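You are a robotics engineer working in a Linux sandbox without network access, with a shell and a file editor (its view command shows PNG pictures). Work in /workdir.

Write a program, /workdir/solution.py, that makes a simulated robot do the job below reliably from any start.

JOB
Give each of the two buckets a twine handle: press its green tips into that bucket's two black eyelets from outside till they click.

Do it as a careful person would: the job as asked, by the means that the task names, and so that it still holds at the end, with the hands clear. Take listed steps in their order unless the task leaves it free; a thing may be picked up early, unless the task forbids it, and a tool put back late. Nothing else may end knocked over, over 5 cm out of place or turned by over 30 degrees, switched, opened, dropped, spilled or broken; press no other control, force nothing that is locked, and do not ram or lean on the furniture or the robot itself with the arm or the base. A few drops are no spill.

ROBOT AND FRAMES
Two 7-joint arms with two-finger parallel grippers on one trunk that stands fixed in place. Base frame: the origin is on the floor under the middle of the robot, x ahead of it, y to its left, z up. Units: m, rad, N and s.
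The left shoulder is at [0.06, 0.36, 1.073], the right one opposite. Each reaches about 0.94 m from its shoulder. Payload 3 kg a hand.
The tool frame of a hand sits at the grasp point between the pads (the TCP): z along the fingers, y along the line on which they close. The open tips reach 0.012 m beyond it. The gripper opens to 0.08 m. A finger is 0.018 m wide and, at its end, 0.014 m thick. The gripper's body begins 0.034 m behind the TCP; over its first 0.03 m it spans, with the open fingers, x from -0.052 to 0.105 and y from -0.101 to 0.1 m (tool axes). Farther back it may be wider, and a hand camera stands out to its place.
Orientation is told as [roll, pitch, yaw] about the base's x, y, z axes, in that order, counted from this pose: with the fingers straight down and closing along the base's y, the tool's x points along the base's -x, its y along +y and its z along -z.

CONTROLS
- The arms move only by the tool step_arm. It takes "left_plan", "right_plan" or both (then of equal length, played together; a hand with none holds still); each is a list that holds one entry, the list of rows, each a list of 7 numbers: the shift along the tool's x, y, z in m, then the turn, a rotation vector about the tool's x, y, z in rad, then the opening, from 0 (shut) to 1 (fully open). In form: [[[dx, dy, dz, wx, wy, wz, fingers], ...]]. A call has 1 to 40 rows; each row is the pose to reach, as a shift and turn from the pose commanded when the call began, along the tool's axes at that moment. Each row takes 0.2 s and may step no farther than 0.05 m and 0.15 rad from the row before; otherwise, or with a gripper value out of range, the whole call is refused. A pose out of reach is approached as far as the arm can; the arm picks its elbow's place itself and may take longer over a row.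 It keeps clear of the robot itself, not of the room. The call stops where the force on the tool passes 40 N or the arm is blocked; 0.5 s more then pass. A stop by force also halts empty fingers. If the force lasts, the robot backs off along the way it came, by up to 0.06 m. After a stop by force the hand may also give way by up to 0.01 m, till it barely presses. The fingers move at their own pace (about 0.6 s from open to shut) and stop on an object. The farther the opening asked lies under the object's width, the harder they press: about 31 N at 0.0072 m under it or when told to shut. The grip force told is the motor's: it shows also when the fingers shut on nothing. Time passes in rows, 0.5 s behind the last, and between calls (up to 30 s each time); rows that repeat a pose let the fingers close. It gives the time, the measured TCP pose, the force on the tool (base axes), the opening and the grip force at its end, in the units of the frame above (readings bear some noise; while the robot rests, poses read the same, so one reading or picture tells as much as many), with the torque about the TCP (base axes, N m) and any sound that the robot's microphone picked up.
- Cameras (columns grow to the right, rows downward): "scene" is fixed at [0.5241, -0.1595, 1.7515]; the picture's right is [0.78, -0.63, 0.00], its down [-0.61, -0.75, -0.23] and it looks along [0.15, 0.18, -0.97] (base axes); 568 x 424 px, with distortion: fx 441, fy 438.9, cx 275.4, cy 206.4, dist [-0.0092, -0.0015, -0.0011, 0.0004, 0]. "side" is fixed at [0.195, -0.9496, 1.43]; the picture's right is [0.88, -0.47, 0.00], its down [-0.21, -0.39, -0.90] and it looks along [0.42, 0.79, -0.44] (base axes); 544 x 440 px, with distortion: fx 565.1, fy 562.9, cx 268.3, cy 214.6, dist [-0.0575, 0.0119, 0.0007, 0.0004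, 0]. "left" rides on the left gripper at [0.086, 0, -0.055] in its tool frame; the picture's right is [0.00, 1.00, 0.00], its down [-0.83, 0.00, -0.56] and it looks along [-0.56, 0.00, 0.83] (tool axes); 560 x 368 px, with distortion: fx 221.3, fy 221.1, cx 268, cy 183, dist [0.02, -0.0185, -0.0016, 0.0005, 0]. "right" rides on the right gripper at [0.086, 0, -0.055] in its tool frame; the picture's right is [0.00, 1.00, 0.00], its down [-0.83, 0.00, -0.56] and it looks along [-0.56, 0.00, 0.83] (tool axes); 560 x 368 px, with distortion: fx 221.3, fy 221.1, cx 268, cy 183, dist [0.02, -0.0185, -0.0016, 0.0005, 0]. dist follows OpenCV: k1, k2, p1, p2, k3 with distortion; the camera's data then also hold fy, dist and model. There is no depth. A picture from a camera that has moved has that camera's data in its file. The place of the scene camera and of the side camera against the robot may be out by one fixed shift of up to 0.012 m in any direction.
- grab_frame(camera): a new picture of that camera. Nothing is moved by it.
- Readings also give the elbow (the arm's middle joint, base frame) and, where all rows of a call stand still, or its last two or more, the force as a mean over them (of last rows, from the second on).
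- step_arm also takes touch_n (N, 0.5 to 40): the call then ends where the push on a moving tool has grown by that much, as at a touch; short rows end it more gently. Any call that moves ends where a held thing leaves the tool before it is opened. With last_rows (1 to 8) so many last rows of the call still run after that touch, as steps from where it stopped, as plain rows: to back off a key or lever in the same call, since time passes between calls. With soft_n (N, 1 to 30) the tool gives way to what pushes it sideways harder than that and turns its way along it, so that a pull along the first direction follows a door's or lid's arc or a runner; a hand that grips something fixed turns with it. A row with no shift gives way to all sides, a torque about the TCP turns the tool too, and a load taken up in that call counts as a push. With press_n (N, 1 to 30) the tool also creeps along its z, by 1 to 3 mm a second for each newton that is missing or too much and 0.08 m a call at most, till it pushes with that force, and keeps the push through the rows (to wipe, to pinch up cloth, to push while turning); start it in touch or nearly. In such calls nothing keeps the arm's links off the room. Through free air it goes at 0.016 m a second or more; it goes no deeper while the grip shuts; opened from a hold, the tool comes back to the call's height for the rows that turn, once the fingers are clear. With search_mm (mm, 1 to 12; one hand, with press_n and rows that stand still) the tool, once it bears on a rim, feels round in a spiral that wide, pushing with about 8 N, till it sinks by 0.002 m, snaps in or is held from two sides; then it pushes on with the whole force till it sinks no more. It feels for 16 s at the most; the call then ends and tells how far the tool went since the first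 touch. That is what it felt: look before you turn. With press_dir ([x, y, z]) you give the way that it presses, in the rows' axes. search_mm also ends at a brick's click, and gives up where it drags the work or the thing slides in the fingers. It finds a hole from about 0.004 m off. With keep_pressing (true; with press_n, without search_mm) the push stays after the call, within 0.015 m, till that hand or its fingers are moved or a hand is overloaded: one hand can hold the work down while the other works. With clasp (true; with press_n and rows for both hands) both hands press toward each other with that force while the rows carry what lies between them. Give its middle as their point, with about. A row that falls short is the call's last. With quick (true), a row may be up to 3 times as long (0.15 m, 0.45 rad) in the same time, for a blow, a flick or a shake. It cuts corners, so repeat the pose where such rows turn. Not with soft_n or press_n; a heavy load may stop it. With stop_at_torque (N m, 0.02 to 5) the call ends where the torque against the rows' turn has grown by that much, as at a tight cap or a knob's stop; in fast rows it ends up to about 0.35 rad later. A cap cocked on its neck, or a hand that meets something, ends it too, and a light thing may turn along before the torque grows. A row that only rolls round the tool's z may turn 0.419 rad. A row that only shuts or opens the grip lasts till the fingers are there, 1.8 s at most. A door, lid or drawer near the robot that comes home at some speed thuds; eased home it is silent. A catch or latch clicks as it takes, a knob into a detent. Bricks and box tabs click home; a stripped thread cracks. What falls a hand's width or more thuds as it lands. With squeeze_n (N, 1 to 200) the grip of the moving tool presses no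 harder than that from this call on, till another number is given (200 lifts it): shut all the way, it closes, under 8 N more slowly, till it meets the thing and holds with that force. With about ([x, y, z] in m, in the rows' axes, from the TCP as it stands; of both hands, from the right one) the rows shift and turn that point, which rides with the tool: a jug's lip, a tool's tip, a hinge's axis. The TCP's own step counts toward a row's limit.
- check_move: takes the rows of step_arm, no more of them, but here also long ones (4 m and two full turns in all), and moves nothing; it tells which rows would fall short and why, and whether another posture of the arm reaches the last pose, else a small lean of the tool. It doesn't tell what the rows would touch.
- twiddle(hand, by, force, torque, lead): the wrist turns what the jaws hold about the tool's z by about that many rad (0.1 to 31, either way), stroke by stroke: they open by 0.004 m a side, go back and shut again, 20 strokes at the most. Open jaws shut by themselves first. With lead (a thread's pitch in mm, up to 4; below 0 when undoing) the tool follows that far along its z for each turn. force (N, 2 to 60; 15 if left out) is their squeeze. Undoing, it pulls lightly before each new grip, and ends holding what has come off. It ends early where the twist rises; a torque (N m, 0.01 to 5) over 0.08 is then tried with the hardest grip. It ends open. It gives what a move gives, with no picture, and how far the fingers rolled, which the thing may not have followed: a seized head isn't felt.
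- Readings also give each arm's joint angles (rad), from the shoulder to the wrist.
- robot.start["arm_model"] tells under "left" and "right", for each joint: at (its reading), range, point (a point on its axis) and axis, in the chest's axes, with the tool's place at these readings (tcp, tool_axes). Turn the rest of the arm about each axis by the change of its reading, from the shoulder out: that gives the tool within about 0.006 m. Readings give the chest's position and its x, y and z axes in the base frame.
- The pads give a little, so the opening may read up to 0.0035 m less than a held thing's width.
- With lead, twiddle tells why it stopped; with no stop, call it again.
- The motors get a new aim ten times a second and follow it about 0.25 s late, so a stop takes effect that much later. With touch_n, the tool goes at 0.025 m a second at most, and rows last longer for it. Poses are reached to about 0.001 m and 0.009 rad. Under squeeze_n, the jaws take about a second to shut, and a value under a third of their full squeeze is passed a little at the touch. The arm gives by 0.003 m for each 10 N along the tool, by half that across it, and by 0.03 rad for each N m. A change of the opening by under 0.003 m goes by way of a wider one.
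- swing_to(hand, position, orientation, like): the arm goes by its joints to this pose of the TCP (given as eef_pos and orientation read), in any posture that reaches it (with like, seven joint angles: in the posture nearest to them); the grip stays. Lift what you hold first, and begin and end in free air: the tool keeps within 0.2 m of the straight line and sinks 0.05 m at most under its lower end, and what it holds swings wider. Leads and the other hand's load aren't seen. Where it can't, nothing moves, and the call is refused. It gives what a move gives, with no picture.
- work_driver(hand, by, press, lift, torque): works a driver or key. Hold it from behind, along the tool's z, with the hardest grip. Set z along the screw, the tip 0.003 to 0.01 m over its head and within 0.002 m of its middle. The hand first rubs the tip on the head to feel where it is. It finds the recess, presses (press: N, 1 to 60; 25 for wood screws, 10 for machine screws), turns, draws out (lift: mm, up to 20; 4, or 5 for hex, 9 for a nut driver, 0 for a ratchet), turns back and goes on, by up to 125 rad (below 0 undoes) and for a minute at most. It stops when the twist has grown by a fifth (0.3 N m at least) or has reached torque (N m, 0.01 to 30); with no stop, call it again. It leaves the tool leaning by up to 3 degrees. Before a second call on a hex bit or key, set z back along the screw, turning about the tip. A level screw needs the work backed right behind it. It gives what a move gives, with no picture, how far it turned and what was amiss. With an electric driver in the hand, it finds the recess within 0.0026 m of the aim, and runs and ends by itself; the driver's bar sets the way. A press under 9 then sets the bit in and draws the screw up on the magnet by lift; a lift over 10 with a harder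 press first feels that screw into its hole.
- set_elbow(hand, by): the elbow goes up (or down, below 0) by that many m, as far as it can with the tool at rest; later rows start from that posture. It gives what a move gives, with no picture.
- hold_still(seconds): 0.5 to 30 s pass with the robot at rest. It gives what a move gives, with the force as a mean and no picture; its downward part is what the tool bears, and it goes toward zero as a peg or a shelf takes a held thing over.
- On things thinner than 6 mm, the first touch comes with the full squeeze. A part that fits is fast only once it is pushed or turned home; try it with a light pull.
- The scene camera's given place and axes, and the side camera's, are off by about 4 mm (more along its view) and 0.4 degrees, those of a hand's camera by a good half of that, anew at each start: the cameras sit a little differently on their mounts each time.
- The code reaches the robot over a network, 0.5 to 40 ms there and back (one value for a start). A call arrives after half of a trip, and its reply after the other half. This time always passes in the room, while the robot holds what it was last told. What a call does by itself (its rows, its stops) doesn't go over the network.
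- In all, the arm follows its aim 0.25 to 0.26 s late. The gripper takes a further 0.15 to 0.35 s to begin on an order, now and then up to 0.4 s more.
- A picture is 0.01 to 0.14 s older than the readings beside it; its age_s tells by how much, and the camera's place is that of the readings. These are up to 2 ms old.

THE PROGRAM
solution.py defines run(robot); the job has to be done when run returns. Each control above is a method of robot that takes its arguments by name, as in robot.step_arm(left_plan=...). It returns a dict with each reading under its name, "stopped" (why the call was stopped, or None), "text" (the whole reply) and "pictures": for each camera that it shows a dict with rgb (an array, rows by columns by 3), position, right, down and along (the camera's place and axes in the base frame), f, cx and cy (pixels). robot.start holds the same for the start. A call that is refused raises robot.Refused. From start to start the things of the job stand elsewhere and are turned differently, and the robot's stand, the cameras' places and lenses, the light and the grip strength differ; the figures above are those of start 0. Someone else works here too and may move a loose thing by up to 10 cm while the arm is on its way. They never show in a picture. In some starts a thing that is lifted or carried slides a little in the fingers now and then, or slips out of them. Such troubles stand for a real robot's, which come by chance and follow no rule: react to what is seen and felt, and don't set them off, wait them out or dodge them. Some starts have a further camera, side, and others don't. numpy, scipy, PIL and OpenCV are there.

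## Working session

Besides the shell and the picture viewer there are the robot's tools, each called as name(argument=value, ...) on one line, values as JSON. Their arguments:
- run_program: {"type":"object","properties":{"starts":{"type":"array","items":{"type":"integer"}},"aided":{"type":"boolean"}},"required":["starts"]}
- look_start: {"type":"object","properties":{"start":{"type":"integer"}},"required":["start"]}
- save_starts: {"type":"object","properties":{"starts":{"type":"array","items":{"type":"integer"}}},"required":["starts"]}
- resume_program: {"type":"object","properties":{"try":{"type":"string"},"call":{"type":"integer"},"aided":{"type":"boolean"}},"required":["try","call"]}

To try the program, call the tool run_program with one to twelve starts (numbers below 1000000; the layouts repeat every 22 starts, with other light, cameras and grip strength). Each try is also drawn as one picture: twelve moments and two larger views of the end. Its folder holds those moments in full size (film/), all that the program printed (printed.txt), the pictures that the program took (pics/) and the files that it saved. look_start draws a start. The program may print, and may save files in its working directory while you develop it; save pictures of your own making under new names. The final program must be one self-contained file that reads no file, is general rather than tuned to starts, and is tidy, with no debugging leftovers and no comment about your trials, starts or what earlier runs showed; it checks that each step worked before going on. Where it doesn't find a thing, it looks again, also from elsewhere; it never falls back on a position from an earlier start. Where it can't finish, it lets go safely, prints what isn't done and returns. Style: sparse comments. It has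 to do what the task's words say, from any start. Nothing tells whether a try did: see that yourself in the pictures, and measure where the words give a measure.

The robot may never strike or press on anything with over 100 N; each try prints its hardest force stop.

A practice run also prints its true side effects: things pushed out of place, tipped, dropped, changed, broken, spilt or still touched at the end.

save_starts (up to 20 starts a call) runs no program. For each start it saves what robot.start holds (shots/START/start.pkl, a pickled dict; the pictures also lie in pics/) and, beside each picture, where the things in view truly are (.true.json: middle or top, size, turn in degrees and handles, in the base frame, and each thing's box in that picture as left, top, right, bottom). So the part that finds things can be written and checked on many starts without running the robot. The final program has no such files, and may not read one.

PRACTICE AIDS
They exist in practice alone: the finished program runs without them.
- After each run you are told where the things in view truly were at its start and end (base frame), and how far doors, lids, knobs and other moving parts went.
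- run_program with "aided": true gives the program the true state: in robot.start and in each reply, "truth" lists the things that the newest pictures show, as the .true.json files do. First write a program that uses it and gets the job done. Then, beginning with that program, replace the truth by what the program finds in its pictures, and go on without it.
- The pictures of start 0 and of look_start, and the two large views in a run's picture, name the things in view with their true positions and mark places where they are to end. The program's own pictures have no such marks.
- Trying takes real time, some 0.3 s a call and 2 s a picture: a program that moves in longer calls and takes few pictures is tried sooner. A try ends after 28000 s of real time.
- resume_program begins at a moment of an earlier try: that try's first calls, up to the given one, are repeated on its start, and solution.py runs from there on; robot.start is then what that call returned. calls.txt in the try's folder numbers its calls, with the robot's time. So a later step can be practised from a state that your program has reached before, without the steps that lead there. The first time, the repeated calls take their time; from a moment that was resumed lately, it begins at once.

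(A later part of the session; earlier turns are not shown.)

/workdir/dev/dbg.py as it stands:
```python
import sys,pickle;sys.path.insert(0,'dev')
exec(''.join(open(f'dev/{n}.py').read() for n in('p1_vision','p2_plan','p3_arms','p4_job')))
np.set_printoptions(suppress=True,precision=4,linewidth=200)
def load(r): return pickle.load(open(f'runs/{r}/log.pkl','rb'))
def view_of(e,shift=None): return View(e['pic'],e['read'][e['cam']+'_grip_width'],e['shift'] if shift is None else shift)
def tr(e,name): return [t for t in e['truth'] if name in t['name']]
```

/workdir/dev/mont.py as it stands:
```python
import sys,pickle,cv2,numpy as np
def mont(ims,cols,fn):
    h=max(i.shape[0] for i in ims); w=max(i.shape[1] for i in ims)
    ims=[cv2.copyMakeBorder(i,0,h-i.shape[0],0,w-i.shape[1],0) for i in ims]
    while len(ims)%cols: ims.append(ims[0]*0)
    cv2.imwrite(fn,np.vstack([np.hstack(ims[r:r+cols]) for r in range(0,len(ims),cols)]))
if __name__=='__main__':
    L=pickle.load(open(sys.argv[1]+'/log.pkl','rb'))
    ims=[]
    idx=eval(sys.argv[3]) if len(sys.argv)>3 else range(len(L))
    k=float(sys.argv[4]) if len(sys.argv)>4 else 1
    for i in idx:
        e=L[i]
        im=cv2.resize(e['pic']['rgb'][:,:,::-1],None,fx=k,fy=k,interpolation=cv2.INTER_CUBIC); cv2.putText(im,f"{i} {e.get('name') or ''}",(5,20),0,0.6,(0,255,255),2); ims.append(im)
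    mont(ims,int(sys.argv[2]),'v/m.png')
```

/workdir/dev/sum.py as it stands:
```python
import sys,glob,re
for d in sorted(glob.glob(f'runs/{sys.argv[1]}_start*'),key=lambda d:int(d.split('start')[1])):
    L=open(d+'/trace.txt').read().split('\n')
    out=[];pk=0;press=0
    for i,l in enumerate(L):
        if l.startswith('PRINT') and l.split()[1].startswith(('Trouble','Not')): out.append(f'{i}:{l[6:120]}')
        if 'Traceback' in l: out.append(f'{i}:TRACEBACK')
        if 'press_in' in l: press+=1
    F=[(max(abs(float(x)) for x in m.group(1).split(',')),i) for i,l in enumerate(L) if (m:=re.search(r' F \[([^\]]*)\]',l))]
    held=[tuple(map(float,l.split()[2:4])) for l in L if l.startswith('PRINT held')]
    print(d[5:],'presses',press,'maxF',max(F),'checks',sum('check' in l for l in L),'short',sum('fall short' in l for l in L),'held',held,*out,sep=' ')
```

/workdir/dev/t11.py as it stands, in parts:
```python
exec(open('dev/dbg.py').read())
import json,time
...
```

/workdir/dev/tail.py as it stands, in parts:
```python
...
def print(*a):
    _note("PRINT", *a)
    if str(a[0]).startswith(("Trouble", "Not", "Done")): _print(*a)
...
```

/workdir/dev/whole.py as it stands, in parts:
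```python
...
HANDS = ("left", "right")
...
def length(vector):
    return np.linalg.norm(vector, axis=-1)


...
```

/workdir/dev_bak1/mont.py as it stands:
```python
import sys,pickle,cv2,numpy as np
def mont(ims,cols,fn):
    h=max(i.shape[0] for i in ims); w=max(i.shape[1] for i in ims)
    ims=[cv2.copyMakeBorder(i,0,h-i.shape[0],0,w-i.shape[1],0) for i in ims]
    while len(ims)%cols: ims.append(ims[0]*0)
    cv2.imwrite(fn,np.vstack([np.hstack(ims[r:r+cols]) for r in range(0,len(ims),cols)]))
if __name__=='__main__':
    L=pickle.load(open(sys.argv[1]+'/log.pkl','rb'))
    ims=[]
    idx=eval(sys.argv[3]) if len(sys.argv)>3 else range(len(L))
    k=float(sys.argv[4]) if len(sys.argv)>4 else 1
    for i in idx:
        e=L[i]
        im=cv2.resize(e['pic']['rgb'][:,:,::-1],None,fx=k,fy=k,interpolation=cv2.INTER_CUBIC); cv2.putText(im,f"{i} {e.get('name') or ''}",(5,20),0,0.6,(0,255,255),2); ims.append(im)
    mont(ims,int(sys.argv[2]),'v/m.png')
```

run_program(starts=[8,11,13,15,16,17,18,19,20,21], aided=true)

```text
start 8: the program ran to its end; ended at 366 s after 237 calls; force stops 0; side effects: none; picture: runs/016_start8/film.png
truly, at the start (base frame, m): tipped twine middle [0.804, 0.297, 0.701]; handle tip middle [0.754, 0.224, 0.746], turned -106.0 degrees; handle tip middle [0.736, 0.269, 0.746], turned -37.0 degrees; tipped twine middle [0.83, -0.267, 0.742]; handle tip middle [0.716, -0.275, 0.746], turned 16.0 degrees; handle tip middle [0.729, -0.321, 0.746], turned 16.0 degrees; eyelet bucket middle [0.702, -0.136, 0.812], turned 151.0 degrees; eyelet bucket middle [0.71, 0.075, 0.812], turned 123.0 degrees; orange treat box left inner wall middle [0.688, -0.417, 0.741], turned to 0.0 degrees (shut 90.0, open 0.0); orange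 treat box left wall top middle [0.688, -0.444, 0.741], turned to -0.0 degrees (shut 90.0, open 0.0)
truly, at the end (base frame, m): tipped twine middle [0.713, 0.134, 0.804]; handle tip middle [0.8, 0.081, 0.87], turned 78.0 degrees; handle tip middle [0.615, 0.115, 0.87], turned -15.0 degrees; tipped twine middle [0.71, -0.169, 0.803]; handle tip middle [0.79, -0.108, 0.87], turned 162.0 degrees; handle tip middle [0.611, -0.161, 0.87], turned 59.0 degrees; orange treat box left front ear middle [0.613, -0.478, 0.741], turned to -0.0 degrees (shut 90.0, open 0.0); orange treat box left inner wall middle [0.688, -0.417, 0.741], turned to 0.0 degrees (shut 90.0, open 0.0); orange treat box left wall top middle [0.688, -0.444, 0.741], turned to -0.0 degrees (shut 90.0, open 0.0); orange treat box left outer wall middle [0.688, -0.472, 0.741], turned to -0.0 degrees (shut 90.0, open 0.0); orange treat box front wall middle [0.612, -0.58, 0.741], turned to 0.0 degrees (shut 90.0, open 0.0); orange treat box middle [0.688, -0.58, 0.741], turned -90.0 degrees; orange treat box left back ear middle [0.763, -0.478, 0.741], turned to 0.0 degrees (shut 90.0, open 0.0); orange treat box right front ear middle [0.613, -0.682, 0.741], turned to -0.0 degrees (shut 90.0, open 0.0); eyelet bucket middle [0.7, -0.135, 0.812], turned 152.0 degrees; orange treat box back wall middle [0.764, -0.58, 0.741], turned to -0.0 degrees (shut 90.0, open 0.0)
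truly, parts that move: orange treat box left inner wall turns from 90 (shut) to 0 (open) degrees: 0 at the start, 0 to 0 on the way, 0 at the end; orange treat box left wall top turns from 90 (shut) to 0 (open) degrees: -0 at the start, -0 to -0 on the way, -0 at the end; orange treat box left front ear turns from 90 (shut) to 0 (open) degrees: -0 at the start, -0 to -0 on the way, -0 at the end; orange treat box left outer wall turns from 90 (shut) to 0 (open) degrees: -0 at the start, -0 to -0 on the way, -0 at the end; orange treat box left back ear turns from 90 (shut) to 0 (open) degrees: 0 at the start, 0 to 0 on the way, 0 at the end; orange treat box left lid wing turns from 90 (shut) to 0 (open) degrees: 0 at the start, 0 to 0 on the way, 0 at the end; orange treat box front wall turns from 90 (shut) to 0 (open) degrees: 0 at the start, 0 to 0 on the way, 0 at the end; orange treat box right front ear turns from 90 (shut) to 0 (open) degrees: -0 at the start, -0 to -0 on the way, -0 at the end

start 11: the program ran to its end; ended at 372 s after 234 calls; force stops 0; side effects: none; picture: runs/016_start11/film.png
truly, at the start (base frame, m): tipped twine middle [0.757, 0.22, 0.742]; handle tip middle [0.654, 0.17, 0.746], turned 13.0 degrees; handle tip middle [0.643, 0.217, 0.746], turned 13.0 degrees; tipped twine middle [0.688, -0.358, 0.742]; handle tip middle [0.576, -0.333, 0.746], turned 0.0 degrees; handle tip middle [0.576, -0.381, 0.746], turned 0.0 degrees; eyelet bucket middle [0.71, -0.185, 0.812], turned 147.0 degrees; eyelet bucket middle [0.729, 0.033, 0.812], turned 103.0 degrees
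truly, at the end (base frame, m): tipped twine middle [0.747, 0.086, 0.804]; handle tip middle [0.805, 0.005, 0.87], turned -144.0 degrees; handle tip middle [0.65, 0.108, 0.87], turned -33.0 degrees; tipped twine middle [0.704, -0.15, 0.805]; handle tip middle [0.619, -0.208, 0.87], turned 58.0 degrees; handle tip middle [0.8, -0.163, 0.87], turned 136.0 degrees; orange treat box left front ear middle [0.613, -0.528, 0.741], turned to -0.0 degrees (shut 90.0, open 0.0); orange treat box left inner wall middle [0.688, -0.467, 0.741], turned to 0.0 degrees (shut 90.0, open 0.0); orange treat box left wall top middle [0.688, -0.494, 0.741], turned to -0.0 degrees (shut 90.0, open 0.0); orange treat box left outer wall middle [0.688, -0.522, 0.741], turned to -0.0 degrees (shut 90.0, open 0.0); orange treat box front wall middle [0.612, -0.63, 0.741], turned to 0.0 degrees (shut 90.0, open 0.0); eyelet bucket middle [0.71, -0.185, 0.812], turned 149.0 degrees; orange treat box middle [0.688, -0.63, 0.741], turned -90.0 degrees; orange treat box left back ear middle [0.763, -0.528, 0.741], turned to 0.0 degrees (shut 90.0, open 0.0); orange treat box right front ear middle [0.613, -0.732, 0.741], turned to -0.0 degrees (shut 90.0, open 0.0); orange treat box back wall middle [0.764, -0.63, 0.741], turned to -0.0 degrees (shut 90.0, open 0.0)
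truly, parts that move: orange treat box left inner wall turns from 90 (shut) to 0 (open) degrees: 0 at the start, 0 to 0 on the way, 0 at the end; orange treat box left wall top turns from 90 (shut) to 0 (open) degrees: -0 at the start, -0 to -0 on the way, -0 at the end; orange treat box left front ear turns from 90 (shut) to 0 (open) degrees: -0 at the start, -0 to -0 on the way, -0 at the end; orange treat box left outer wall turns from 90 (shut) to 0 (open) degrees: -0 at the start, -0 to -0 on the way, -0 at the end; orange treat box left back ear turns from 90 (shut) to 0 (open) degrees: 0 at the start, 0 to 0 on the way, 0 at the end; orange treat box left lid wing turns from 90 (shut) to 0 (open) degrees: 0 at the start, 0 to 0 on the way, 0 at the end; orange treat box front wall turns from 90 (shut) to 0 (open) degrees: 0 at the start, 0 to 0 on the way, 0 at the end; orange treat box right front ear turns from 90 (shut) to 0 (open) degrees: -0 at the start, -0 to -0 on the way, -0 at the end

start 13: the program ran to its end; ended at 373 s after 235 calls; force stops 0; side effects: none; picture: runs/016_start13/film.png
truly, at the start (base frame, m): tipped twine middle [0.724, 0.275, 0.742]; handle tip middle [0.61, 0.256, 0.746], turned -3.0 degrees; handle tip middle [0.613, 0.304, 0.746], turned -3.0 degrees; tipped twine middle [0.831, -0.205, 0.742]; handle tip middle [0.716, -0.214, 0.746], turned 17.0 degrees; handle tip middle [0.73, -0.26, 0.746], turned 17.0 degrees; eyelet bucket middle [0.724, -0.096, 0.812], turned 166.0 degrees; eyelet bucket middle [0.696, 0.125, 0.812], turned 122.0 degrees
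truly, at the end (base frame, m): tipped twine middle [0.703, 0.182, 0.805]; handle tip middle [0.783, 0.122, 0.87], turned -164.0 degrees; handle tip middle [0.603, 0.175, 0.87], turned 36.0 degrees; tipped twine middle [0.741, -0.131, 0.804]; handle tip middle [0.804, -0.052, 0.87], turned -15.0 degrees; handle tip middle [0.643, -0.147, 0.87], turned 75.0 degrees; orange treat box left front ear middle [0.613, -0.428, 0.741], turned to -0.0 degrees (shut 90.0, open 0.0); orange treat box front wall middle [0.612, -0.53, 0.741], turned to 0.0 degrees (shut 90.0, open 0.0); orange treat box left outer wall middle [0.688, -0.422, 0.741], turned to -0.0 degrees (shut 90.0, open 0.0); orange treat box left wall top middle [0.688, -0.394, 0.741], turned to -0.0 degrees (shut 90.0, open 0.0); orange treat box left inner wall middle [0.688, -0.367, 0.741], turned to 0.0 degrees (shut 90.0, open 0.0); orange treat box middle [0.688, -0.53, 0.741], turned -90.0 degrees; orange treat box right front ear middle [0.613, -0.632, 0.741], turned to -0.0 degrees (shut 90.0, open 0.0); orange treat box left back ear middle [0.763, -0.428, 0.741], turned to 0.0 degrees (shut 90.0, open 0.0); eyelet bucket middle [0.693, 0.149, 0.812], turned 119.0 degrees; orange treat box back wall middle [0.764, -0.53, 0.741], turned to -0.0 degrees (shut 90.0, open 0.0)
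truly, parts that move: orange treat box left inner wall turns from 90 (shut) to 0 (open) degrees: 0 at the start, 0 to 0 on the way, 0 at the end; orange treat box left wall top turns from 90 (shut) to 0 (open) degrees: -0 at the start, -0 to -0 on the way, -0 at the end; orange treat box left front ear turns from 90 (shut) to 0 (open) degrees: -0 at the start, -0 to -0 on the way, -0 at the end; orange treat box left outer wall turns from 90 (shut) to 0 (open) degrees: -0 at the start, -0 to -0 on the way, -0 at the end; orange treat box left back ear turns from 90 (shut) to 0 (open) degrees: 0 at the start, 0 to 0 on the way, 0 at the end; orange treat box left lid wing turns from 90 (shut) to 0 (open) degrees: 0 at the start, 0 to 0 on the way, 0 at the end; orange treat box front wall turns from 90 (shut) to 0 (open) degrees: 0 at the start, 0 to 0 on the way, 0 at the end; orange treat box right front ear turns from 90 (shut) to 0 (open) degrees: -0 at the start, -0 to -0 on the way, -0 at the end
Trouble: the tip can't be taken as it lies now.

start 15: the program ran to its end; ended at 390 s after 245 calls; force stops 0; side effects: none; picture: runs/016_start15/film.png
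truly, at the start (base frame, m): tipped twine middle [0.694, 0.169, 0.742]; handle tip middle [0.605, 0.097, 0.746], turned 27.0 degrees; handle tip middle [0.584, 0.14, 0.746], turned 27.0 degrees; tipped twine middle [0.844, -0.336, 0.742]; handle tip middle [0.729, -0.34, 0.746], turned 14.0 degrees; handle tip middle [0.741, -0.386, 0.746], turned 14.0 degrees; eyelet bucket middle [0.736, -0.18, 0.812], turned 171.0 degrees; eyelet bucket middle [0.754, 0.017, 0.812], turned 110.0 degrees; orange treat box left inner wall middle [0.688, -0.467, 0.741], turned to 0.0 degrees (shut 90.0, open 0.0); orange treat box left wall top middle [0.688, -0.494, 0.741], turned to -0.0 degrees (shut 90.0, open 0.0)
truly, at the end (base frame, m): tipped twine middle [0.771, 0.07, 0.805]; handle tip middle [0.838, -0.003, 0.87], turned -107.0 degrees; handle tip middle [0.671, 0.081, 0.87], turned -62.0 degrees; tipped twine middle [0.759, -0.205, 0.807]; handle tip middle [0.815, -0.127, 0.87], turned -156.0 degrees; handle tip middle [0.66, -0.232, 0.87], turned 113.0 degrees; orange treat box left front ear middle [0.613, -0.528, 0.741], turned to -0.0 degrees (shut 90.0, open 0.0); orange treat box left inner wall middle [0.688, -0.467, 0.741], turned to 0.0 degrees (shut 90.0, open 0.0); orange treat box left wall top middle [0.688, -0.494, 0.741], turned to -0.0 degrees (shut 90.0, open 0.0); orange treat box left outer wall middle [0.688, -0.522, 0.741], turned to -0.0 degrees (shut 90.0, open 0.0); orange treat box front wall middle [0.612, -0.63, 0.741], turned to 0.0 degrees (shut 90.0, open 0.0); eyelet bucket middle [0.737, -0.18, 0.812], turned 169.0 degrees; orange treat box middle [0.688, -0.63, 0.741], turned -90.0 degrees; orange treat box left back ear middle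 [0.763, -0.528, 0.741], turned to 0.0 degrees (shut 90.0, open 0.0); orange treat box right front ear middle [0.613, -0.732, 0.741], turned to -0.0 degrees (shut 90.0, open 0.0); orange treat box back wall middle [0.764, -0.63, 0.741], turned to -0.0 degrees (shut 90.0, open 0.0)
truly, parts that move: orange treat box left inner wall turns from 90 (shut) to 0 (open) degrees: 0 at the start, 0 to 0 on the way, 0 at the end; orange treat box left wall top turns from 90 (shut) to 0 (open) degrees: -0 at the start, -0 to -0 on the way, -0 at the end; orange treat box left front ear turns from 90 (shut) to 0 (open) degrees: -0 at the start, -0 to -0 on the way, -0 at the end; orange treat box left outer wall turns from 90 (shut) to 0 (open) degrees: -0 at the start, -0 to -0 on the way, -0 at the end; orange treat box left back ear turns from 90 (shut) to 0 (open) degrees: 0 at the start, 0 to 0 on the way, 0 at the end; orange treat box left lid wing turns from 90 (shut) to 0 (open) degrees: 0 at the start, 0 to 0 on the way, 0 at the end; orange treat box front wall turns from 90 (shut) to 0 (open) degrees: 0 at the start, 0 to 0 on the way, 0 at the end; orange treat box right front ear turns from 90 (shut) to 0 (open) degrees: -0 at the start, -0 to -0 on the way, -0 at the end

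start 16: the program ran to its end; ended at 363 s after 234 calls; force stops 0; side effects: none; picture: runs/016_start16/film.png
truly, at the start (base frame, m): tipped twine middle [0.819, 0.291, 0.713]; handle tip middle [0.763, 0.21, 0.746], turned -105.0 degrees; handle tip middle [0.745, 0.255, 0.746], turned 21.0 degrees; tipped twine middle [0.71, -0.277, 0.742]; handle tip middle [0.596, -0.268, 0.746], turned 7.0 degrees; handle tip middle [0.602, -0.315, 0.746], turned 7.0 degrees; eyelet bucket middle [0.71, 0.075, 0.812], turned 123.0 degrees; eyelet bucket middle [0.729, -0.137, 0.812], turned 153.0 degrees
truly, at the end (base frame, m): tipped twine middle [0.713, 0.133, 0.802]; handle tip middle [0.8, 0.079, 0.87], turned -110.0 degrees; handle tip middle [0.616, 0.116, 0.87], turned 16.0 degrees; tipped twine middle [0.737, -0.167, 0.803]; handle tip middle [0.638, -0.163, 0.87], turned -43.0 degrees; handle tip middle [0.814, -0.104, 0.87], turned -119.0 degrees; orange treat box left front ear middle [0.613, -0.478, 0.741], turned to -0.0 degrees (shut 90.0, open 0.0); orange treat box left inner wall middle [0.688, -0.417, 0.741], turned to 0.0 degrees (shut 90.0, open 0.0); orange treat box left wall top middle [0.688, -0.444, 0.741], turned to -0.0 degrees (shut 90.0, open 0.0); orange treat box front wall middle [0.612, -0.58, 0.741], turned to 0.0 degrees (shut 90.0, open 0.0); orange treat box left outer wall middle [0.688, -0.472, 0.741], turned to -0.0 degrees (shut 90.0, open 0.0); orange treat box middle [0.688, -0.58, 0.741], turned -90.0 degrees; orange treat box left back ear middle [0.763, -0.478, 0.741], turned to 0.0 degrees (shut 90.0, open 0.0); orange treat box right front ear middle [0.613, -0.682, 0.741], turned to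 -0.0 degrees (shut 90.0, open 0.0); orange treat box back wall middle [0.764, -0.58, 0.741], turned to -0.0 degrees (shut 90.0, open 0.0); eyelet bucket middle [0.726, -0.133, 0.812], turned 153.0 degrees
truly, parts that move: orange treat box left inner wall turns from 90 (shut) to 0 (open) degrees: 0 at the start, 0 to 0 on the way, 0 at the end; orange treat box left wall top turns from 90 (shut) to 0 (open) degrees: -0 at the start, -0 to -0 on the way, -0 at the end; orange treat box left front ear turns from 90 (shut) to 0 (open) degrees: -0 at the start, -0 to -0 on the way, -0 at the end; orange treat box left outer wall turns from 90 (shut) to 0 (open) degrees: -0 at the start, -0 to -0 on the way, -0 at the end; orange treat box left back ear turns from 90 (shut) to 0 (open) degrees: 0 at the start, 0 to 0 on the way, 0 at the end; orange treat box left lid wing turns from 90 (shut) to 0 (open) degrees: 0 at the start, 0 to 0 on the way, 0 at the end; orange treat box front wall turns from 90 (shut) to 0 (open) degrees: 0 at the start, 0 to 0 on the way, 0 at the end; orange treat box right front ear turns from 90 (shut) to 0 (open) degrees: -0 at the start, -0 to -0 on the way, -0 at the end

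start 17: the program ran to its end; ended at 360 s after 227 calls; force stops 0; side effects: none; picture: runs/016_start17/film.png
truly, at the start (base frame, m): tipped twine middle [0.735, 0.348, 0.7]; handle tip middle [0.696, 0.271, 0.746], turned -85.0 degrees; handle tip middle [0.67, 0.312, 0.746], turned -17.0 degrees; tipped twine middle [0.815, -0.341, 0.742]; handle tip middle [0.733, -0.261, 0.746], turned -32.0 degrees; handle tip middle [0.707, -0.302, 0.746], turned -32.0 degrees; eyelet bucket middle [0.723, -0.081, 0.812], turned 157.0 degrees; eyelet bucket middle [0.691, 0.127, 0.812], turned 119.0 degrees
truly, at the end (base frame, m): tipped twine middle [0.705, 0.184, 0.804]; handle tip middle [0.781, 0.12, 0.87], turned 148.0 degrees; handle tip middle [0.603, 0.181, 0.87], turned -70.0 degrees; tipped twine middle [0.732, -0.112, 0.803]; handle tip middle [0.805, -0.043, 0.87], turned -158.0 degrees; handle tip middle [0.633, -0.115, 0.87], turned 17.0 degrees; orange treat box left front ear middle [0.613, -0.428, 0.741], turned to -0.0 degrees (shut 90.0, open 0.0); orange treat box front wall middle [0.612, -0.53, 0.741], turned to 0.0 degrees (shut 90.0, open 0.0); orange treat box left outer wall middle [0.688, -0.422, 0.741], turned to -0.0 degrees (shut 90.0, open 0.0); orange treat box left wall top middle [0.688, -0.394, 0.741], turned to 0.0 degrees (shut 90.0, open 0.0); orange treat box left inner wall middle [0.688, -0.367, 0.741], turned to 0.0 degrees (shut 90.0, open 0.0); orange treat box middle [0.688, -0.53, 0.741], turned -90.0 degrees; orange treat box right front ear middle [0.613, -0.632, 0.741], turned to -0.0 degrees (shut 90.0, open 0.0); orange treat box left back ear middle [0.763, -0.428, 0.741], turned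 to 0.0 degrees (shut 90.0, open 0.0); eyelet bucket middle [0.692, 0.151, 0.812], turned 116.0 degrees; orange treat box back wall middle [0.764, -0.53, 0.741], turned to -0.0 degrees (shut 90.0, open 0.0)
truly, parts that move: orange treat box left inner wall turns from 90 (shut) to 0 (open) degrees: 0 at the start, 0 to 0 on the way, 0 at the end; orange treat box left wall top turns from 90 (shut) to 0 (open) degrees: -0 at the start, -0 to -0 on the way, 0 at the end; orange treat box left front ear turns from 90 (shut) to 0 (open) degrees: -0 at the start, -0 to -0 on the way, -0 at the end; orange treat box left outer wall turns from 90 (shut) to 0 (open) degrees: -0 at the start, -0 to -0 on the way, -0 at the end; orange treat box left back ear turns from 90 (shut) to 0 (open) degrees: 0 at the start, 0 to 0 on the way, 0 at the end; orange treat box left lid wing turns from 90 (shut) to 0 (open) degrees: 0 at the start, 0 to 0 on the way, 0 at the end; orange treat box front wall turns from 90 (shut) to 0 (open) degrees: 0 at the start, 0 to 0 on the way, 0 at the end; orange treat box right front ear turns from 90 (shut) to 0 (open) degrees: -0 at the start, -0 to -0 on the way, -0 at the end

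start 18: the program ran to its end; ended at 354 s after 215 calls; force stops 0; side effects: none; picture: runs/016_start18/film.png
truly, at the start (base frame, m): tipped twine middle [0.73, 0.278, 0.742]; handle tip middle [0.623, 0.319, 0.746], turned -33.0 degrees; handle tip middle [0.649, 0.359, 0.746], turned -33.0 degrees; tipped twine middle [0.785, -0.239, 0.742]; handle tip middle [0.681, -0.19, 0.746], turned -13.0 degrees; handle tip middle [0.67, -0.237, 0.746], turned -13.0 degrees; eyelet bucket middle [0.723, -0.036, 0.812], turned 150.0 degrees
truly, at the end (base frame, m): tipped twine middle [0.705, 0.163, 0.804]; handle tip middle [0.619, 0.22, 0.87], turned 15.0 degrees; handle tip middle [0.802, 0.177, 0.87], turned 178.0 degrees; tipped twine middle [0.735, -0.067, 0.803]; handle tip middle [0.813, -0.004, 0.87], turned 146.0 degrees; handle tip middle [0.635, -0.061, 0.87], turned 60.0 degrees; orange treat box left front ear middle [0.613, -0.378, 0.741], turned to -0.0 degrees (shut 90.0, open 0.0); orange treat box front wall middle [0.612, -0.48, 0.741], turned to 0.0 degrees (shut 90.0, open 0.0); orange treat box left outer wall middle [0.688, -0.372, 0.741], turned to -0.0 degrees (shut 90.0, open 0.0); orange treat box middle [0.688, -0.48, 0.741], turned -90.0 degrees; orange treat box right front ear middle [0.613, -0.582, 0.741], turned to -0.0 degrees (shut 90.0, open 0.0); orange treat box left wall top middle [0.688, -0.344, 0.741], turned to -0.0 degrees (shut 90.0, open 0.0); orange treat box left inner wall middle [0.688, -0.317, 0.741], turned to 0.0 degrees (shut 90.0, open 0.0); eyelet bucket middle [0.71, 0.199, 0.812], turned 122.0 degrees; orange treat box right outer wall middle [0.688, -0.588, 0.741], turned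 to -0.0 degrees (shut 90.0, open 0.0); orange treat box left back ear middle [0.763, -0.378, 0.741], turned to 0.0 degrees (shut 90.0, open 0.0)
truly, parts that move: orange treat box left inner wall turns from 90 (shut) to 0 (open) degrees: 0 at the start, 0 to 0 on the way, 0 at the end; orange treat box left wall top turns from 90 (shut) to 0 (open) degrees: -0 at the start, -0 to -0 on the way, -0 at the end; orange treat box left front ear turns from 90 (shut) to 0 (open) degrees: -0 at the start, -0 to -0 on the way, -0 at the end; orange treat box left outer wall turns from 90 (shut) to 0 (open) degrees: -0 at the start, -0 to -0 on the way, -0 at the end; orange treat box left back ear turns from 90 (shut) to 0 (open) degrees: 0 at the start, 0 to 0 on the way, 0 at the end; orange treat box left lid wing turns from 90 (shut) to 0 (open) degrees: 0 at the start, 0 to 0 on the way, 0 at the end; orange treat box front wall turns from 90 (shut) to 0 (open) degrees: 0 at the start, 0 to 0 on the way, 0 at the end; orange treat box right front ear turns from 90 (shut) to 0 (open) degrees: -0 at the start, -0 to -0 on the way, -0 at the end

start 19: the program ran to its end; ended at 359 s after 233 calls; force stops 0; side effects: none; picture: runs/016_start19/film.png
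truly, at the start (base frame, m): tipped twine middle [0.812, 0.199, 0.742]; handle tip middle [0.703, 0.162, 0.746], turned 6.0 degrees; handle tip middle [0.698, 0.21, 0.746], turned 6.0 degrees; tipped twine middle [0.719, -0.386, 0.742]; handle tip middle [0.615, -0.337, 0.746], turned -13.0 degrees; handle tip middle [0.604, -0.384, 0.746], turned -13.0 degrees; eyelet bucket middle [0.71, -0.185, 0.812], turned 147.0 degrees; eyelet bucket middle [0.71, 0.025, 0.812], turned 123.0 degrees
truly, at the end (base frame, m): tipped twine middle [0.718, 0.085, 0.803]; handle tip middle [0.801, 0.029, 0.87], turned 130.0 degrees; handle tip middle [0.619, 0.071, 0.87], turned -65.0 degrees; tipped twine middle [0.716, -0.222, 0.804]; handle tip middle [0.619, -0.206, 0.87], turned -82.0 degrees; handle tip middle [0.801, -0.166, 0.87], turned -135.0 degrees; orange treat box left front ear middle [0.613, -0.528, 0.741], turned to -0.0 degrees (shut 90.0, open 0.0); orange treat box left inner wall middle [0.688, -0.467, 0.741], turned to 0.0 degrees (shut 90.0, open 0.0); orange treat box left wall top middle [0.688, -0.494, 0.741], turned to -0.0 degrees (shut 90.0, open 0.0); orange treat box left outer wall middle [0.688, -0.522, 0.741], turned to -0.0 degrees (shut 90.0, open 0.0); orange treat box front wall middle [0.612, -0.63, 0.741], turned to 0.0 degrees (shut 90.0, open 0.0); eyelet bucket middle [0.71, -0.186, 0.812], turned 147.0 degrees; orange treat box middle [0.688, -0.63, 0.741], turned -90.0 degrees; orange treat box left back ear middle [0.763, -0.528, 0.741], turned to 0.0 degrees (shut 90.0, open 0.0); orange treat box right front ear middle [0.613, -0.732, 0.741], turned to -0.0 degrees (shut 90.0, open 0.0); orange treat box back wall middle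 [0.764, -0.63, 0.741], turned to -0.0 degrees (shut 90.0, open 0.0)
truly, parts that move: orange treat box left inner wall turns from 90 (shut) to 0 (open) degrees: 0 at the start, 0 to 0 on the way, 0 at the end; orange treat box left wall top turns from 90 (shut) to 0 (open) degrees: -0 at the start, -0 to -0 on the way, -0 at the end; orange treat box left front ear turns from 90 (shut) to 0 (open) degrees: -0 at the start, -0 to -0 on the way, -0 at the end; orange treat box left outer wall turns from 90 (shut) to 0 (open) degrees: -0 at the start, -0 to -0 on the way, -0 at the end; orange treat box left back ear turns from 90 (shut) to 0 (open) degrees: 0 at the start, 0 to 0 on the way, 0 at the end; orange treat box left lid wing turns from 90 (shut) to 0 (open) degrees: 0 at the start, 0 to 0 on the way, 0 at the end; orange treat box front wall turns from 90 (shut) to 0 (open) degrees: 0 at the start, 0 to 0 on the way, 0 at the end; orange treat box back wall turns from 90 (shut) to 0 (open) degrees: -0 at the start, -0 to -0 on the way, -0 at the end

start 20: the program ran to its end; ended at 384 s after 247 calls; force stops 0; side effects: none; picture: runs/016_start20/film.png
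truly, at the start (base frame, m): tipped twine middle [0.738, 0.285, 0.742]; handle tip middle [0.624, 0.277, 0.746], turned -8.0 degrees; handle tip middle [0.631, 0.324, 0.746], turned -8.0 degrees; tipped twine middle [0.845, -0.302, 0.742]; handle tip middle [0.754, -0.232, 0.746], turned -25.0 degrees; handle tip middle [0.733, -0.276, 0.746], turned -25.0 degrees; eyelet bucket middle [0.703, -0.085, 0.812], turned 151.0 degrees; eyelet bucket middle [0.751, 0.135, 0.812], turned 96.0 degrees
truly, at the end (base frame, m): tipped twine middle [0.775, 0.184, 0.803]; handle tip middle [0.68, 0.215, 0.87], turned -92.0 degrees; handle tip middle [0.826, 0.099, 0.87], turned 150.0 degrees; tipped twine middle [0.712, -0.119, 0.803]; handle tip middle [0.79, -0.055, 0.87], turned -134.0 degrees; handle tip middle [0.613, -0.113, 0.87], turned 54.0 degrees; orange treat box left front ear middle [0.613, -0.428, 0.741], turned to -0.0 degrees (shut 90.0, open 0.0); orange treat box front wall middle [0.612, -0.53, 0.741], turned to 0.0 degrees (shut 90.0, open 0.0); orange treat box left outer wall middle [0.688, -0.422, 0.741], turned to -0.0 degrees (shut 90.0, open 0.0); orange treat box left wall top middle [0.688, -0.394, 0.741], turned to -0.0 degrees (shut 90.0, open 0.0); orange treat box left inner wall middle [0.688, -0.367, 0.741], turned to 0.0 degrees (shut 90.0, open 0.0); orange treat box middle [0.688, -0.53, 0.741], turned -90.0 degrees; orange treat box right front ear middle [0.613, -0.632, 0.741], turned to -0.0 degrees (shut 90.0, open 0.0); orange treat box left back ear middle [0.763, -0.428, 0.741], turned to 0.0 degrees (shut 90.0, open 0.0); orange treat box back wall middle [0.764, -0.53, 0.741], turned to -0.0 degrees (shut 90.0, open 0.0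); orange treat box right outer wall middle [0.688, -0.638, 0.741], turned to -0.0 degrees (shut 90.0, open 0.0)
truly, parts that move: orange treat box left inner wall turns from 90 (shut) to 0 (open) degrees: 0 at the start, 0 to 0 on the way, 0 at the end; orange treat box left wall top turns from 90 (shut) to 0 (open) degrees: -0 at the start, -0 to -0 on the way, -0 at the end; orange treat box left front ear turns from 90 (shut) to 0 (open) degrees: -0 at the start, -0 to -0 on the way, -0 at the end; orange treat box left outer wall turns from 90 (shut) to 0 (open) degrees: -0 at the start, -0 to -0 on the way, -0 at the end; orange treat box left back ear turns from 90 (shut) to 0 (open) degrees: 0 at the start, 0 to 0 on the way, 0 at the end; orange treat box left lid wing turns from 90 (shut) to 0 (open) degrees: 0 at the start, 0 to 0 on the way, 0 at the end; orange treat box front wall turns from 90 (shut) to 0 (open) degrees: 0 at the start, 0 to 0 on the way, 0 at the end; orange treat box right front ear turns from 90 (shut) to 0 (open) degrees: -0 at the start, -0 to -0 on the way, -0 at the end

start 21: the program ran to its end; ended at 346 s after 214 calls; force stops 0; side effects: none; picture: runs/016_start21/film.png
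truly, at the start (base frame, m): tipped twine middle [0.811, 0.141, 0.742]; handle tip middle [0.701, 0.171, 0.746], turned -27.0 degrees; handle tip middle [0.723, 0.214, 0.746], turned -28.0 degrees; tipped twine middle [0.832, -0.425, 0.742]; handle tip middle [0.746, -0.35, 0.746], turned -29.0 degrees; handle tip middle [0.723, -0.392, 0.746], turned -29.0 degrees; eyelet bucket middle [0.713, -0.187, 0.812], turned 151.0 degrees; eyelet bucket middle [0.71, 0.025, 0.812], turned 123.0 degrees; orange treat box left inner wall middle [0.688, -0.467, 0.741], turned to 0.0 degrees (shut 90.0, open 0.0); orange treat box left wall top middle [0.688, -0.494, 0.741], turned to -0.0 degrees (shut 90.0, open 0.0); orange treat box left front ear middle [0.613, -0.528, 0.741], turned to -0.0 degrees (shut 90.0, open 0.0)
truly, at the end (base frame, m): tipped twine middle [0.714, 0.084, 0.803]; handle tip middle [0.799, 0.03, 0.87], turned 169.0 degrees; handle tip middle [0.616, 0.068, 0.87], turned 38.0 degrees; tipped twine middle [0.72, -0.222, 0.805]; handle tip middle [0.621, -0.212, 0.87], turned -170.0 degrees; handle tip middle [0.802, -0.162, 0.87], turned -134.0 degrees; orange treat box left front ear middle [0.613, -0.528, 0.741], turned to -0.0 degrees (shut 90.0, open 0.0); orange treat box left inner wall middle [0.688, -0.467, 0.741], turned to 0.0 degrees (shut 90.0, open 0.0); orange treat box left wall top middle [0.688, -0.494, 0.741], turned to -0.0 degrees (shut 90.0, open 0.0); orange treat box left outer wall middle [0.688, -0.522, 0.741], turned to -0.0 degrees (shut 90.0, open 0.0); orange treat box front wall middle [0.612, -0.63, 0.741], turned to 0.0 degrees (shut 90.0, open 0.0); eyelet bucket middle [0.712, -0.187, 0.812], turned 151.0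 degrees; orange treat box middle [0.688, -0.63, 0.741], turned -90.0 degrees; orange treat box left back ear middle [0.763, -0.528, 0.741], turned to 0.0 degrees (shut 90.0, open 0.0); orange treat box right front ear middle [0.613, -0.732, 0.741], turned to -0.0 degrees (shut 90.0, open 0.0); orange treat box back wall middle [0.764, -0.63, 0.741], turned to -0.0 degrees (shut 90.0, open 0.0)
truly, parts that move: orange treat box left inner wall turns from 90 (shut) to 0 (open) degrees: 0 at the start, 0 to 0 on the way, 0 at the end; orange treat box left wall top turns from 90 (shut) to 0 (open) degrees: -0 at the start, -0 to -0 on the way, -0 at the end; orange treat box left front ear turns from 90 (shut) to 0 (open) degrees: -0 at the start, -0 to -0 on the way, -0 at the end; orange treat box left outer wall turns from 90 (shut) to 0 (open) degrees: -0 at the start, -0 to -0 on the way, -0 at the end; orange treat box left back ear turns from 90 (shut) to 0 (open) degrees: 0 at the start, 0 to 0 on the way, 0 at the end; orange treat box left lid wing turns from 90 (shut) to 0 (open) degrees: 0 at the start, 0 to 0 on the way, 0 at the end; orange treat box front wall turns from 90 (shut) to 0 (open) degrees: 0 at the start, 0 to 0 on the way, 0 at the end; orange treat box right front ear turns from 90 (shut) to 0 (open) degrees: -0 at the start, -0 to -0 on the way, -0 at the end
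```

```bash
cd /workdir; python3 dev/sum.py 016; python3 - <<'E'
exec(open('dev/dbg.py').read())
from mont import mont
ims=[]
for s in (8,11,13,15,16,19):
    L=load(f'016_start{s}'); e=L[-1]; im=e['pic']['rgb'][:,:,::-1].copy(); cv2.putText(im,f"{s} {e['name']}",(5,20),0,.6,(0,255,255),2); ims.append(im)
mont(ims,2,'v/m.png')
E
```

```text
016_start8 presses 4 maxF (6.2, 251) checks 4 short 0 held [(-0.2, 8.0), (0.5, 9.4), (-1.5, 8.0), (-0.8, 8.0)]
016_start11 presses 4 maxF (6.7, 284) checks 4 short 0 held [(-0.6, 8.0), (0.5, 8.0), (0.0, 8.0), (0.0, 8.0)]
016_start13 presses 4 maxF (6.2, 255) checks 5 short 1 held [(-0.8, 8.0), (0.2, 8.0), (0.4, 8.0), (-1.1, 8.0)] 111:Trouble: the tip can't be taken as it lies now.
016_start15 presses 4 maxF (6.8, 260) checks 4 short 0 held [(-2.2, 8.0), (-1.5, 8.0), (0.1, 8.0), (-2.3, 7.9)]
016_start16 presses 4 maxF (6.6, 243) checks 6 short 0 held [(-0.7, 8.0), (0.6, 8.0), (0.2, 8.0), (-0.3, 8.0)]
016_start17 presses 4 maxF (6.3, 319) checks 4 short 0 held [(-0.1, 8.0), (-0.9, 8.0), (0.3, 8.0), (0.2, 8.0)]
016_start18 presses 4 maxF (7.4, 227) checks 4 short 0 held [(1.9, 8.0), (2.3, 10.6), (-0.4, 8.0), (-1.0, 8.0)]
016_start19 presses 4 maxF (6.2, 71) checks 4 short 0 held [(-0.0, 8.0), (-0.6, 8.0), (-0.8, 8.0), (-0.8, 8.0)]
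016_start20 presses 4 maxF (6.6, 260) checks 6 short 1 held [(-0.5, 8.0), (0.2, 8.0), (0.6, 8.0), (-0.6, 8.0)]
016_start21 presses 4 maxF (6.6, 308) checks 4 short 0 held [(-0.4, 8.0), (-0.9, 8.0), (-0.5, 8.0), (-1.4, 8.0)]
```

View /workdir/v/m.png

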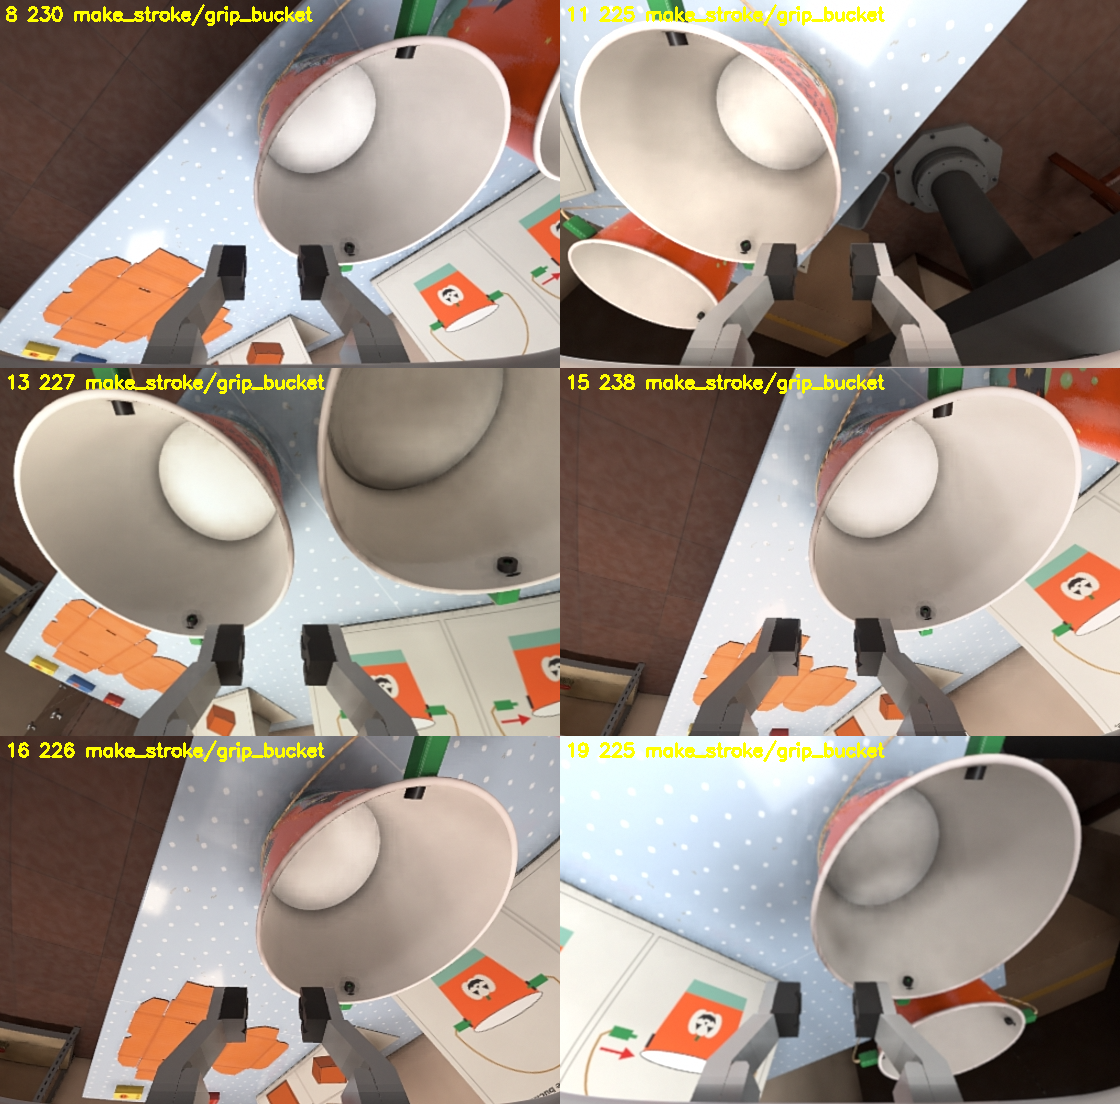

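```bash
cd /workdir && cat > dev/jump.py <<'E'
# true moves of buckets/tips between pictures, with the calls in between
exec(open('dev/dbg.py').read())
import glob
for r in sorted(x for p in sys.argv[1:] for x in glob.glob(f'runs/{p}*')):
    L=load(r[5:])
    for i,e in enumerate(L):
        if not e['truth'] or not e['buckets']: continue
        for t in tr(e,'eyelet bucket'):
            d=min(length(p[:2]-t['centre'][:2]) for p,f in e['buckets'].values())
            if d>0.008 or t.get('tilt',0)>1: print(r[5:],i,e['name'],'bucket off',round(d,3),t['centre'],t.get('tilt'))
        T=[c for h in HANDS for c,a,ev in e['tips'][h]]
        for t in tr(e,'handle tip'):
            if t['centre'][2]<0.76 and T:
                d=min(length(c[:2]-t['centre'][:2]) for c in T)
                if d>0.015 and 'take_tip' in e['name']: print(r[5:],i,e['name'],'tip off',round(d,3),t['centre'])
E
python3 dev/jump.py 012 013_start9 013_start10 013_start12 013_start14 016; sed -n 84,112p runs/016_start13/trace.txt | cut -c1-190
```

```text
013_start9 36 190 fit_tip/aim bucket off 0.028 [0.765, 0.042, 0.812] 0
013_start9 37 201 fit_tip bucket off 0.028 [0.765, 0.042, 0.812] 0
013_start9 38 206 survey bucket off 0.028 [0.765, 0.042, 0.812] 0
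013_start9 39 207 survey bucket off 0.028 [0.765, 0.042, 0.812] 0
016_start16 17 79 make_stroke/grip_bucket bucket off 0.029 [0.707, 0.098, 0.813] 1
016_start16 35 198 make_stroke/grip_bucket bucket off 0.019 [0.718, -0.142, 0.812] 0
016_start18 15 68 fit_tip/take_tip bucket off 0.027 [0.724, -0.037, 0.812] 0
016_start18 16 70 fit_tip/take_tip bucket off 0.027 [0.724, -0.037, 0.812] 0
016_start18 17 80 make_stroke/grip_bucket bucket off 0.027 [0.724, -0.037, 0.812] 0
016_start18 18 86 fit_tip/aim bucket off 0.027 [0.724, -0.037, 0.812] 0
016_start18 19 94 fit_tip bucket off 0.027 [0.724, -0.037, 0.812] 0
016_start18 20 99 make_stroke/grip_bucket bucket off 0.027 [0.724, -0.037, 0.812] 0
016_start18 21 110 survey bucket off 0.027 [0.724, -0.037, 0.812] 0
016_start18 22 111 survey bucket off 0.027 [0.724, -0.037, 0.812] 0
016_start20 17 90 make_stroke/grip_bucket bucket off 0.021 [0.697, 0.132, 0.812] 0
016_start21 15 71 fit_tip/take_tip tip off 0.016 [0.694, 0.159, 0.746]
  [54] t72.1 right 1 rows [0.7033, 0.0235, 0.8717] [  -7    0 -176] F [0.1, 0.1, 0.1] w 0.0246   
  [55] t73.4 right 4 rows [0.7028, 0.0231, 0.9418] [  -7    0 -176] F [0.1, -0.4, -1.8] w 0.0246   
> survey left
  [56] t78.7 right 24 rows [0.6517, -0.151, 1.0002] [10  6 51] F [-0.4, 0.4, -0.1] w 0.0799   
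  [57] t81.1 right 9 rows [0.6306, -0.2134, 1.0199] [ 0 15  0] F [0.4, 0.2, -0.8] w 0.0799   
  [58] t84.3 left 13 rows [0.6292, 0.2253, 1.0211] [ 0 15  0] F [0.3, 0.0, -0.2] w 0.08   
  [59] pic 12 left
  [60] pic 13 right
    obs B[  0.6963   0.1052 -68.7949] B[ 0.7229 -0.1004 31.4602] T(0.6137,0.2542,177,e1.32) T(0.7189,-0.2141,-165,e0.89) T(0.7327,-0.2604,-169,e0.70)
> fit_tip left
PLAN from [  0.696   0.105 -68.795] (np.float64(5.3), array([0.614, 0.254, 0.746]), 0, ['left@150/1->(0.728,0.105,60)'], 'right@198/-1->(0.712,0.105,60)')
>> move_bucket left
  [61] t87.3 right 9 rows [0.5017, -0.4199, 1.0302] [ 0  0 46] F [0.5, 0.5, 0.7] w 0.0799   
>>> make_stroke left
>>>> grip_bucket left
  [62] t93.3 left 24 rows [0.6865, 0.1994, 0.9669] [  -1   -7 -133] F [0.5, -0.9, 0.2] w 0.024   
  [63] t96.0 left 10 rows [0.7072, 0.1879, 0.943] [  7   0 171] F [-0.3, 0.3, 0.3] w 0.024   
  [64] pic 14 left
    obs B[  0.6969   0.1068 -68.1819] T(0.6153,0.2550,172,e0.54)
  [65] t97.9 left 2 rows [0.7096, 0.1939, 0.9078] [  7   0 172] F [1.0, -1.0, -0.8] w 0.024   
  [66] t99.9 left 2 rows [0.7078, 0.1892, 0.8712] [  7   0 172] F [-1.4, -1.3, -0.1] w 0.024 {'touch_n': 4}  
  [67] t100.8 left 1 rows [0.7078, 0.1892, 0.8709] [  7   0 172] F [-0.3, -0.6, -0.5] w 0.0005   
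  [68] t106.1 left 24 rows [0.6369, 0.1185, 0.8713] [  7   0 -98] F [0.4, 0.6, 0.6] w 0.0005   
  [69] t108.6 left 10 rows [0.6555, 0.0646, 0.8712] [  7   0 -60] F [0.6, 0.3, -0.5] w 0.0005   
>>> let_go left
  [70] t109.8 left 1 rows [0.6554, 0.0647, 0.8711] [  7   0 -60] F [0.2, 0.7, -0.3] w 0.0242   
  [71] t110.9 left 3 rows [0.6578, 0.0656, 0.9422] [  7   0 -60] F [-0.4, -0.3, -0.5] w 0.0242   
>> take_tip left
PRINT Trouble: the tip can't be taken as it lies now.
```

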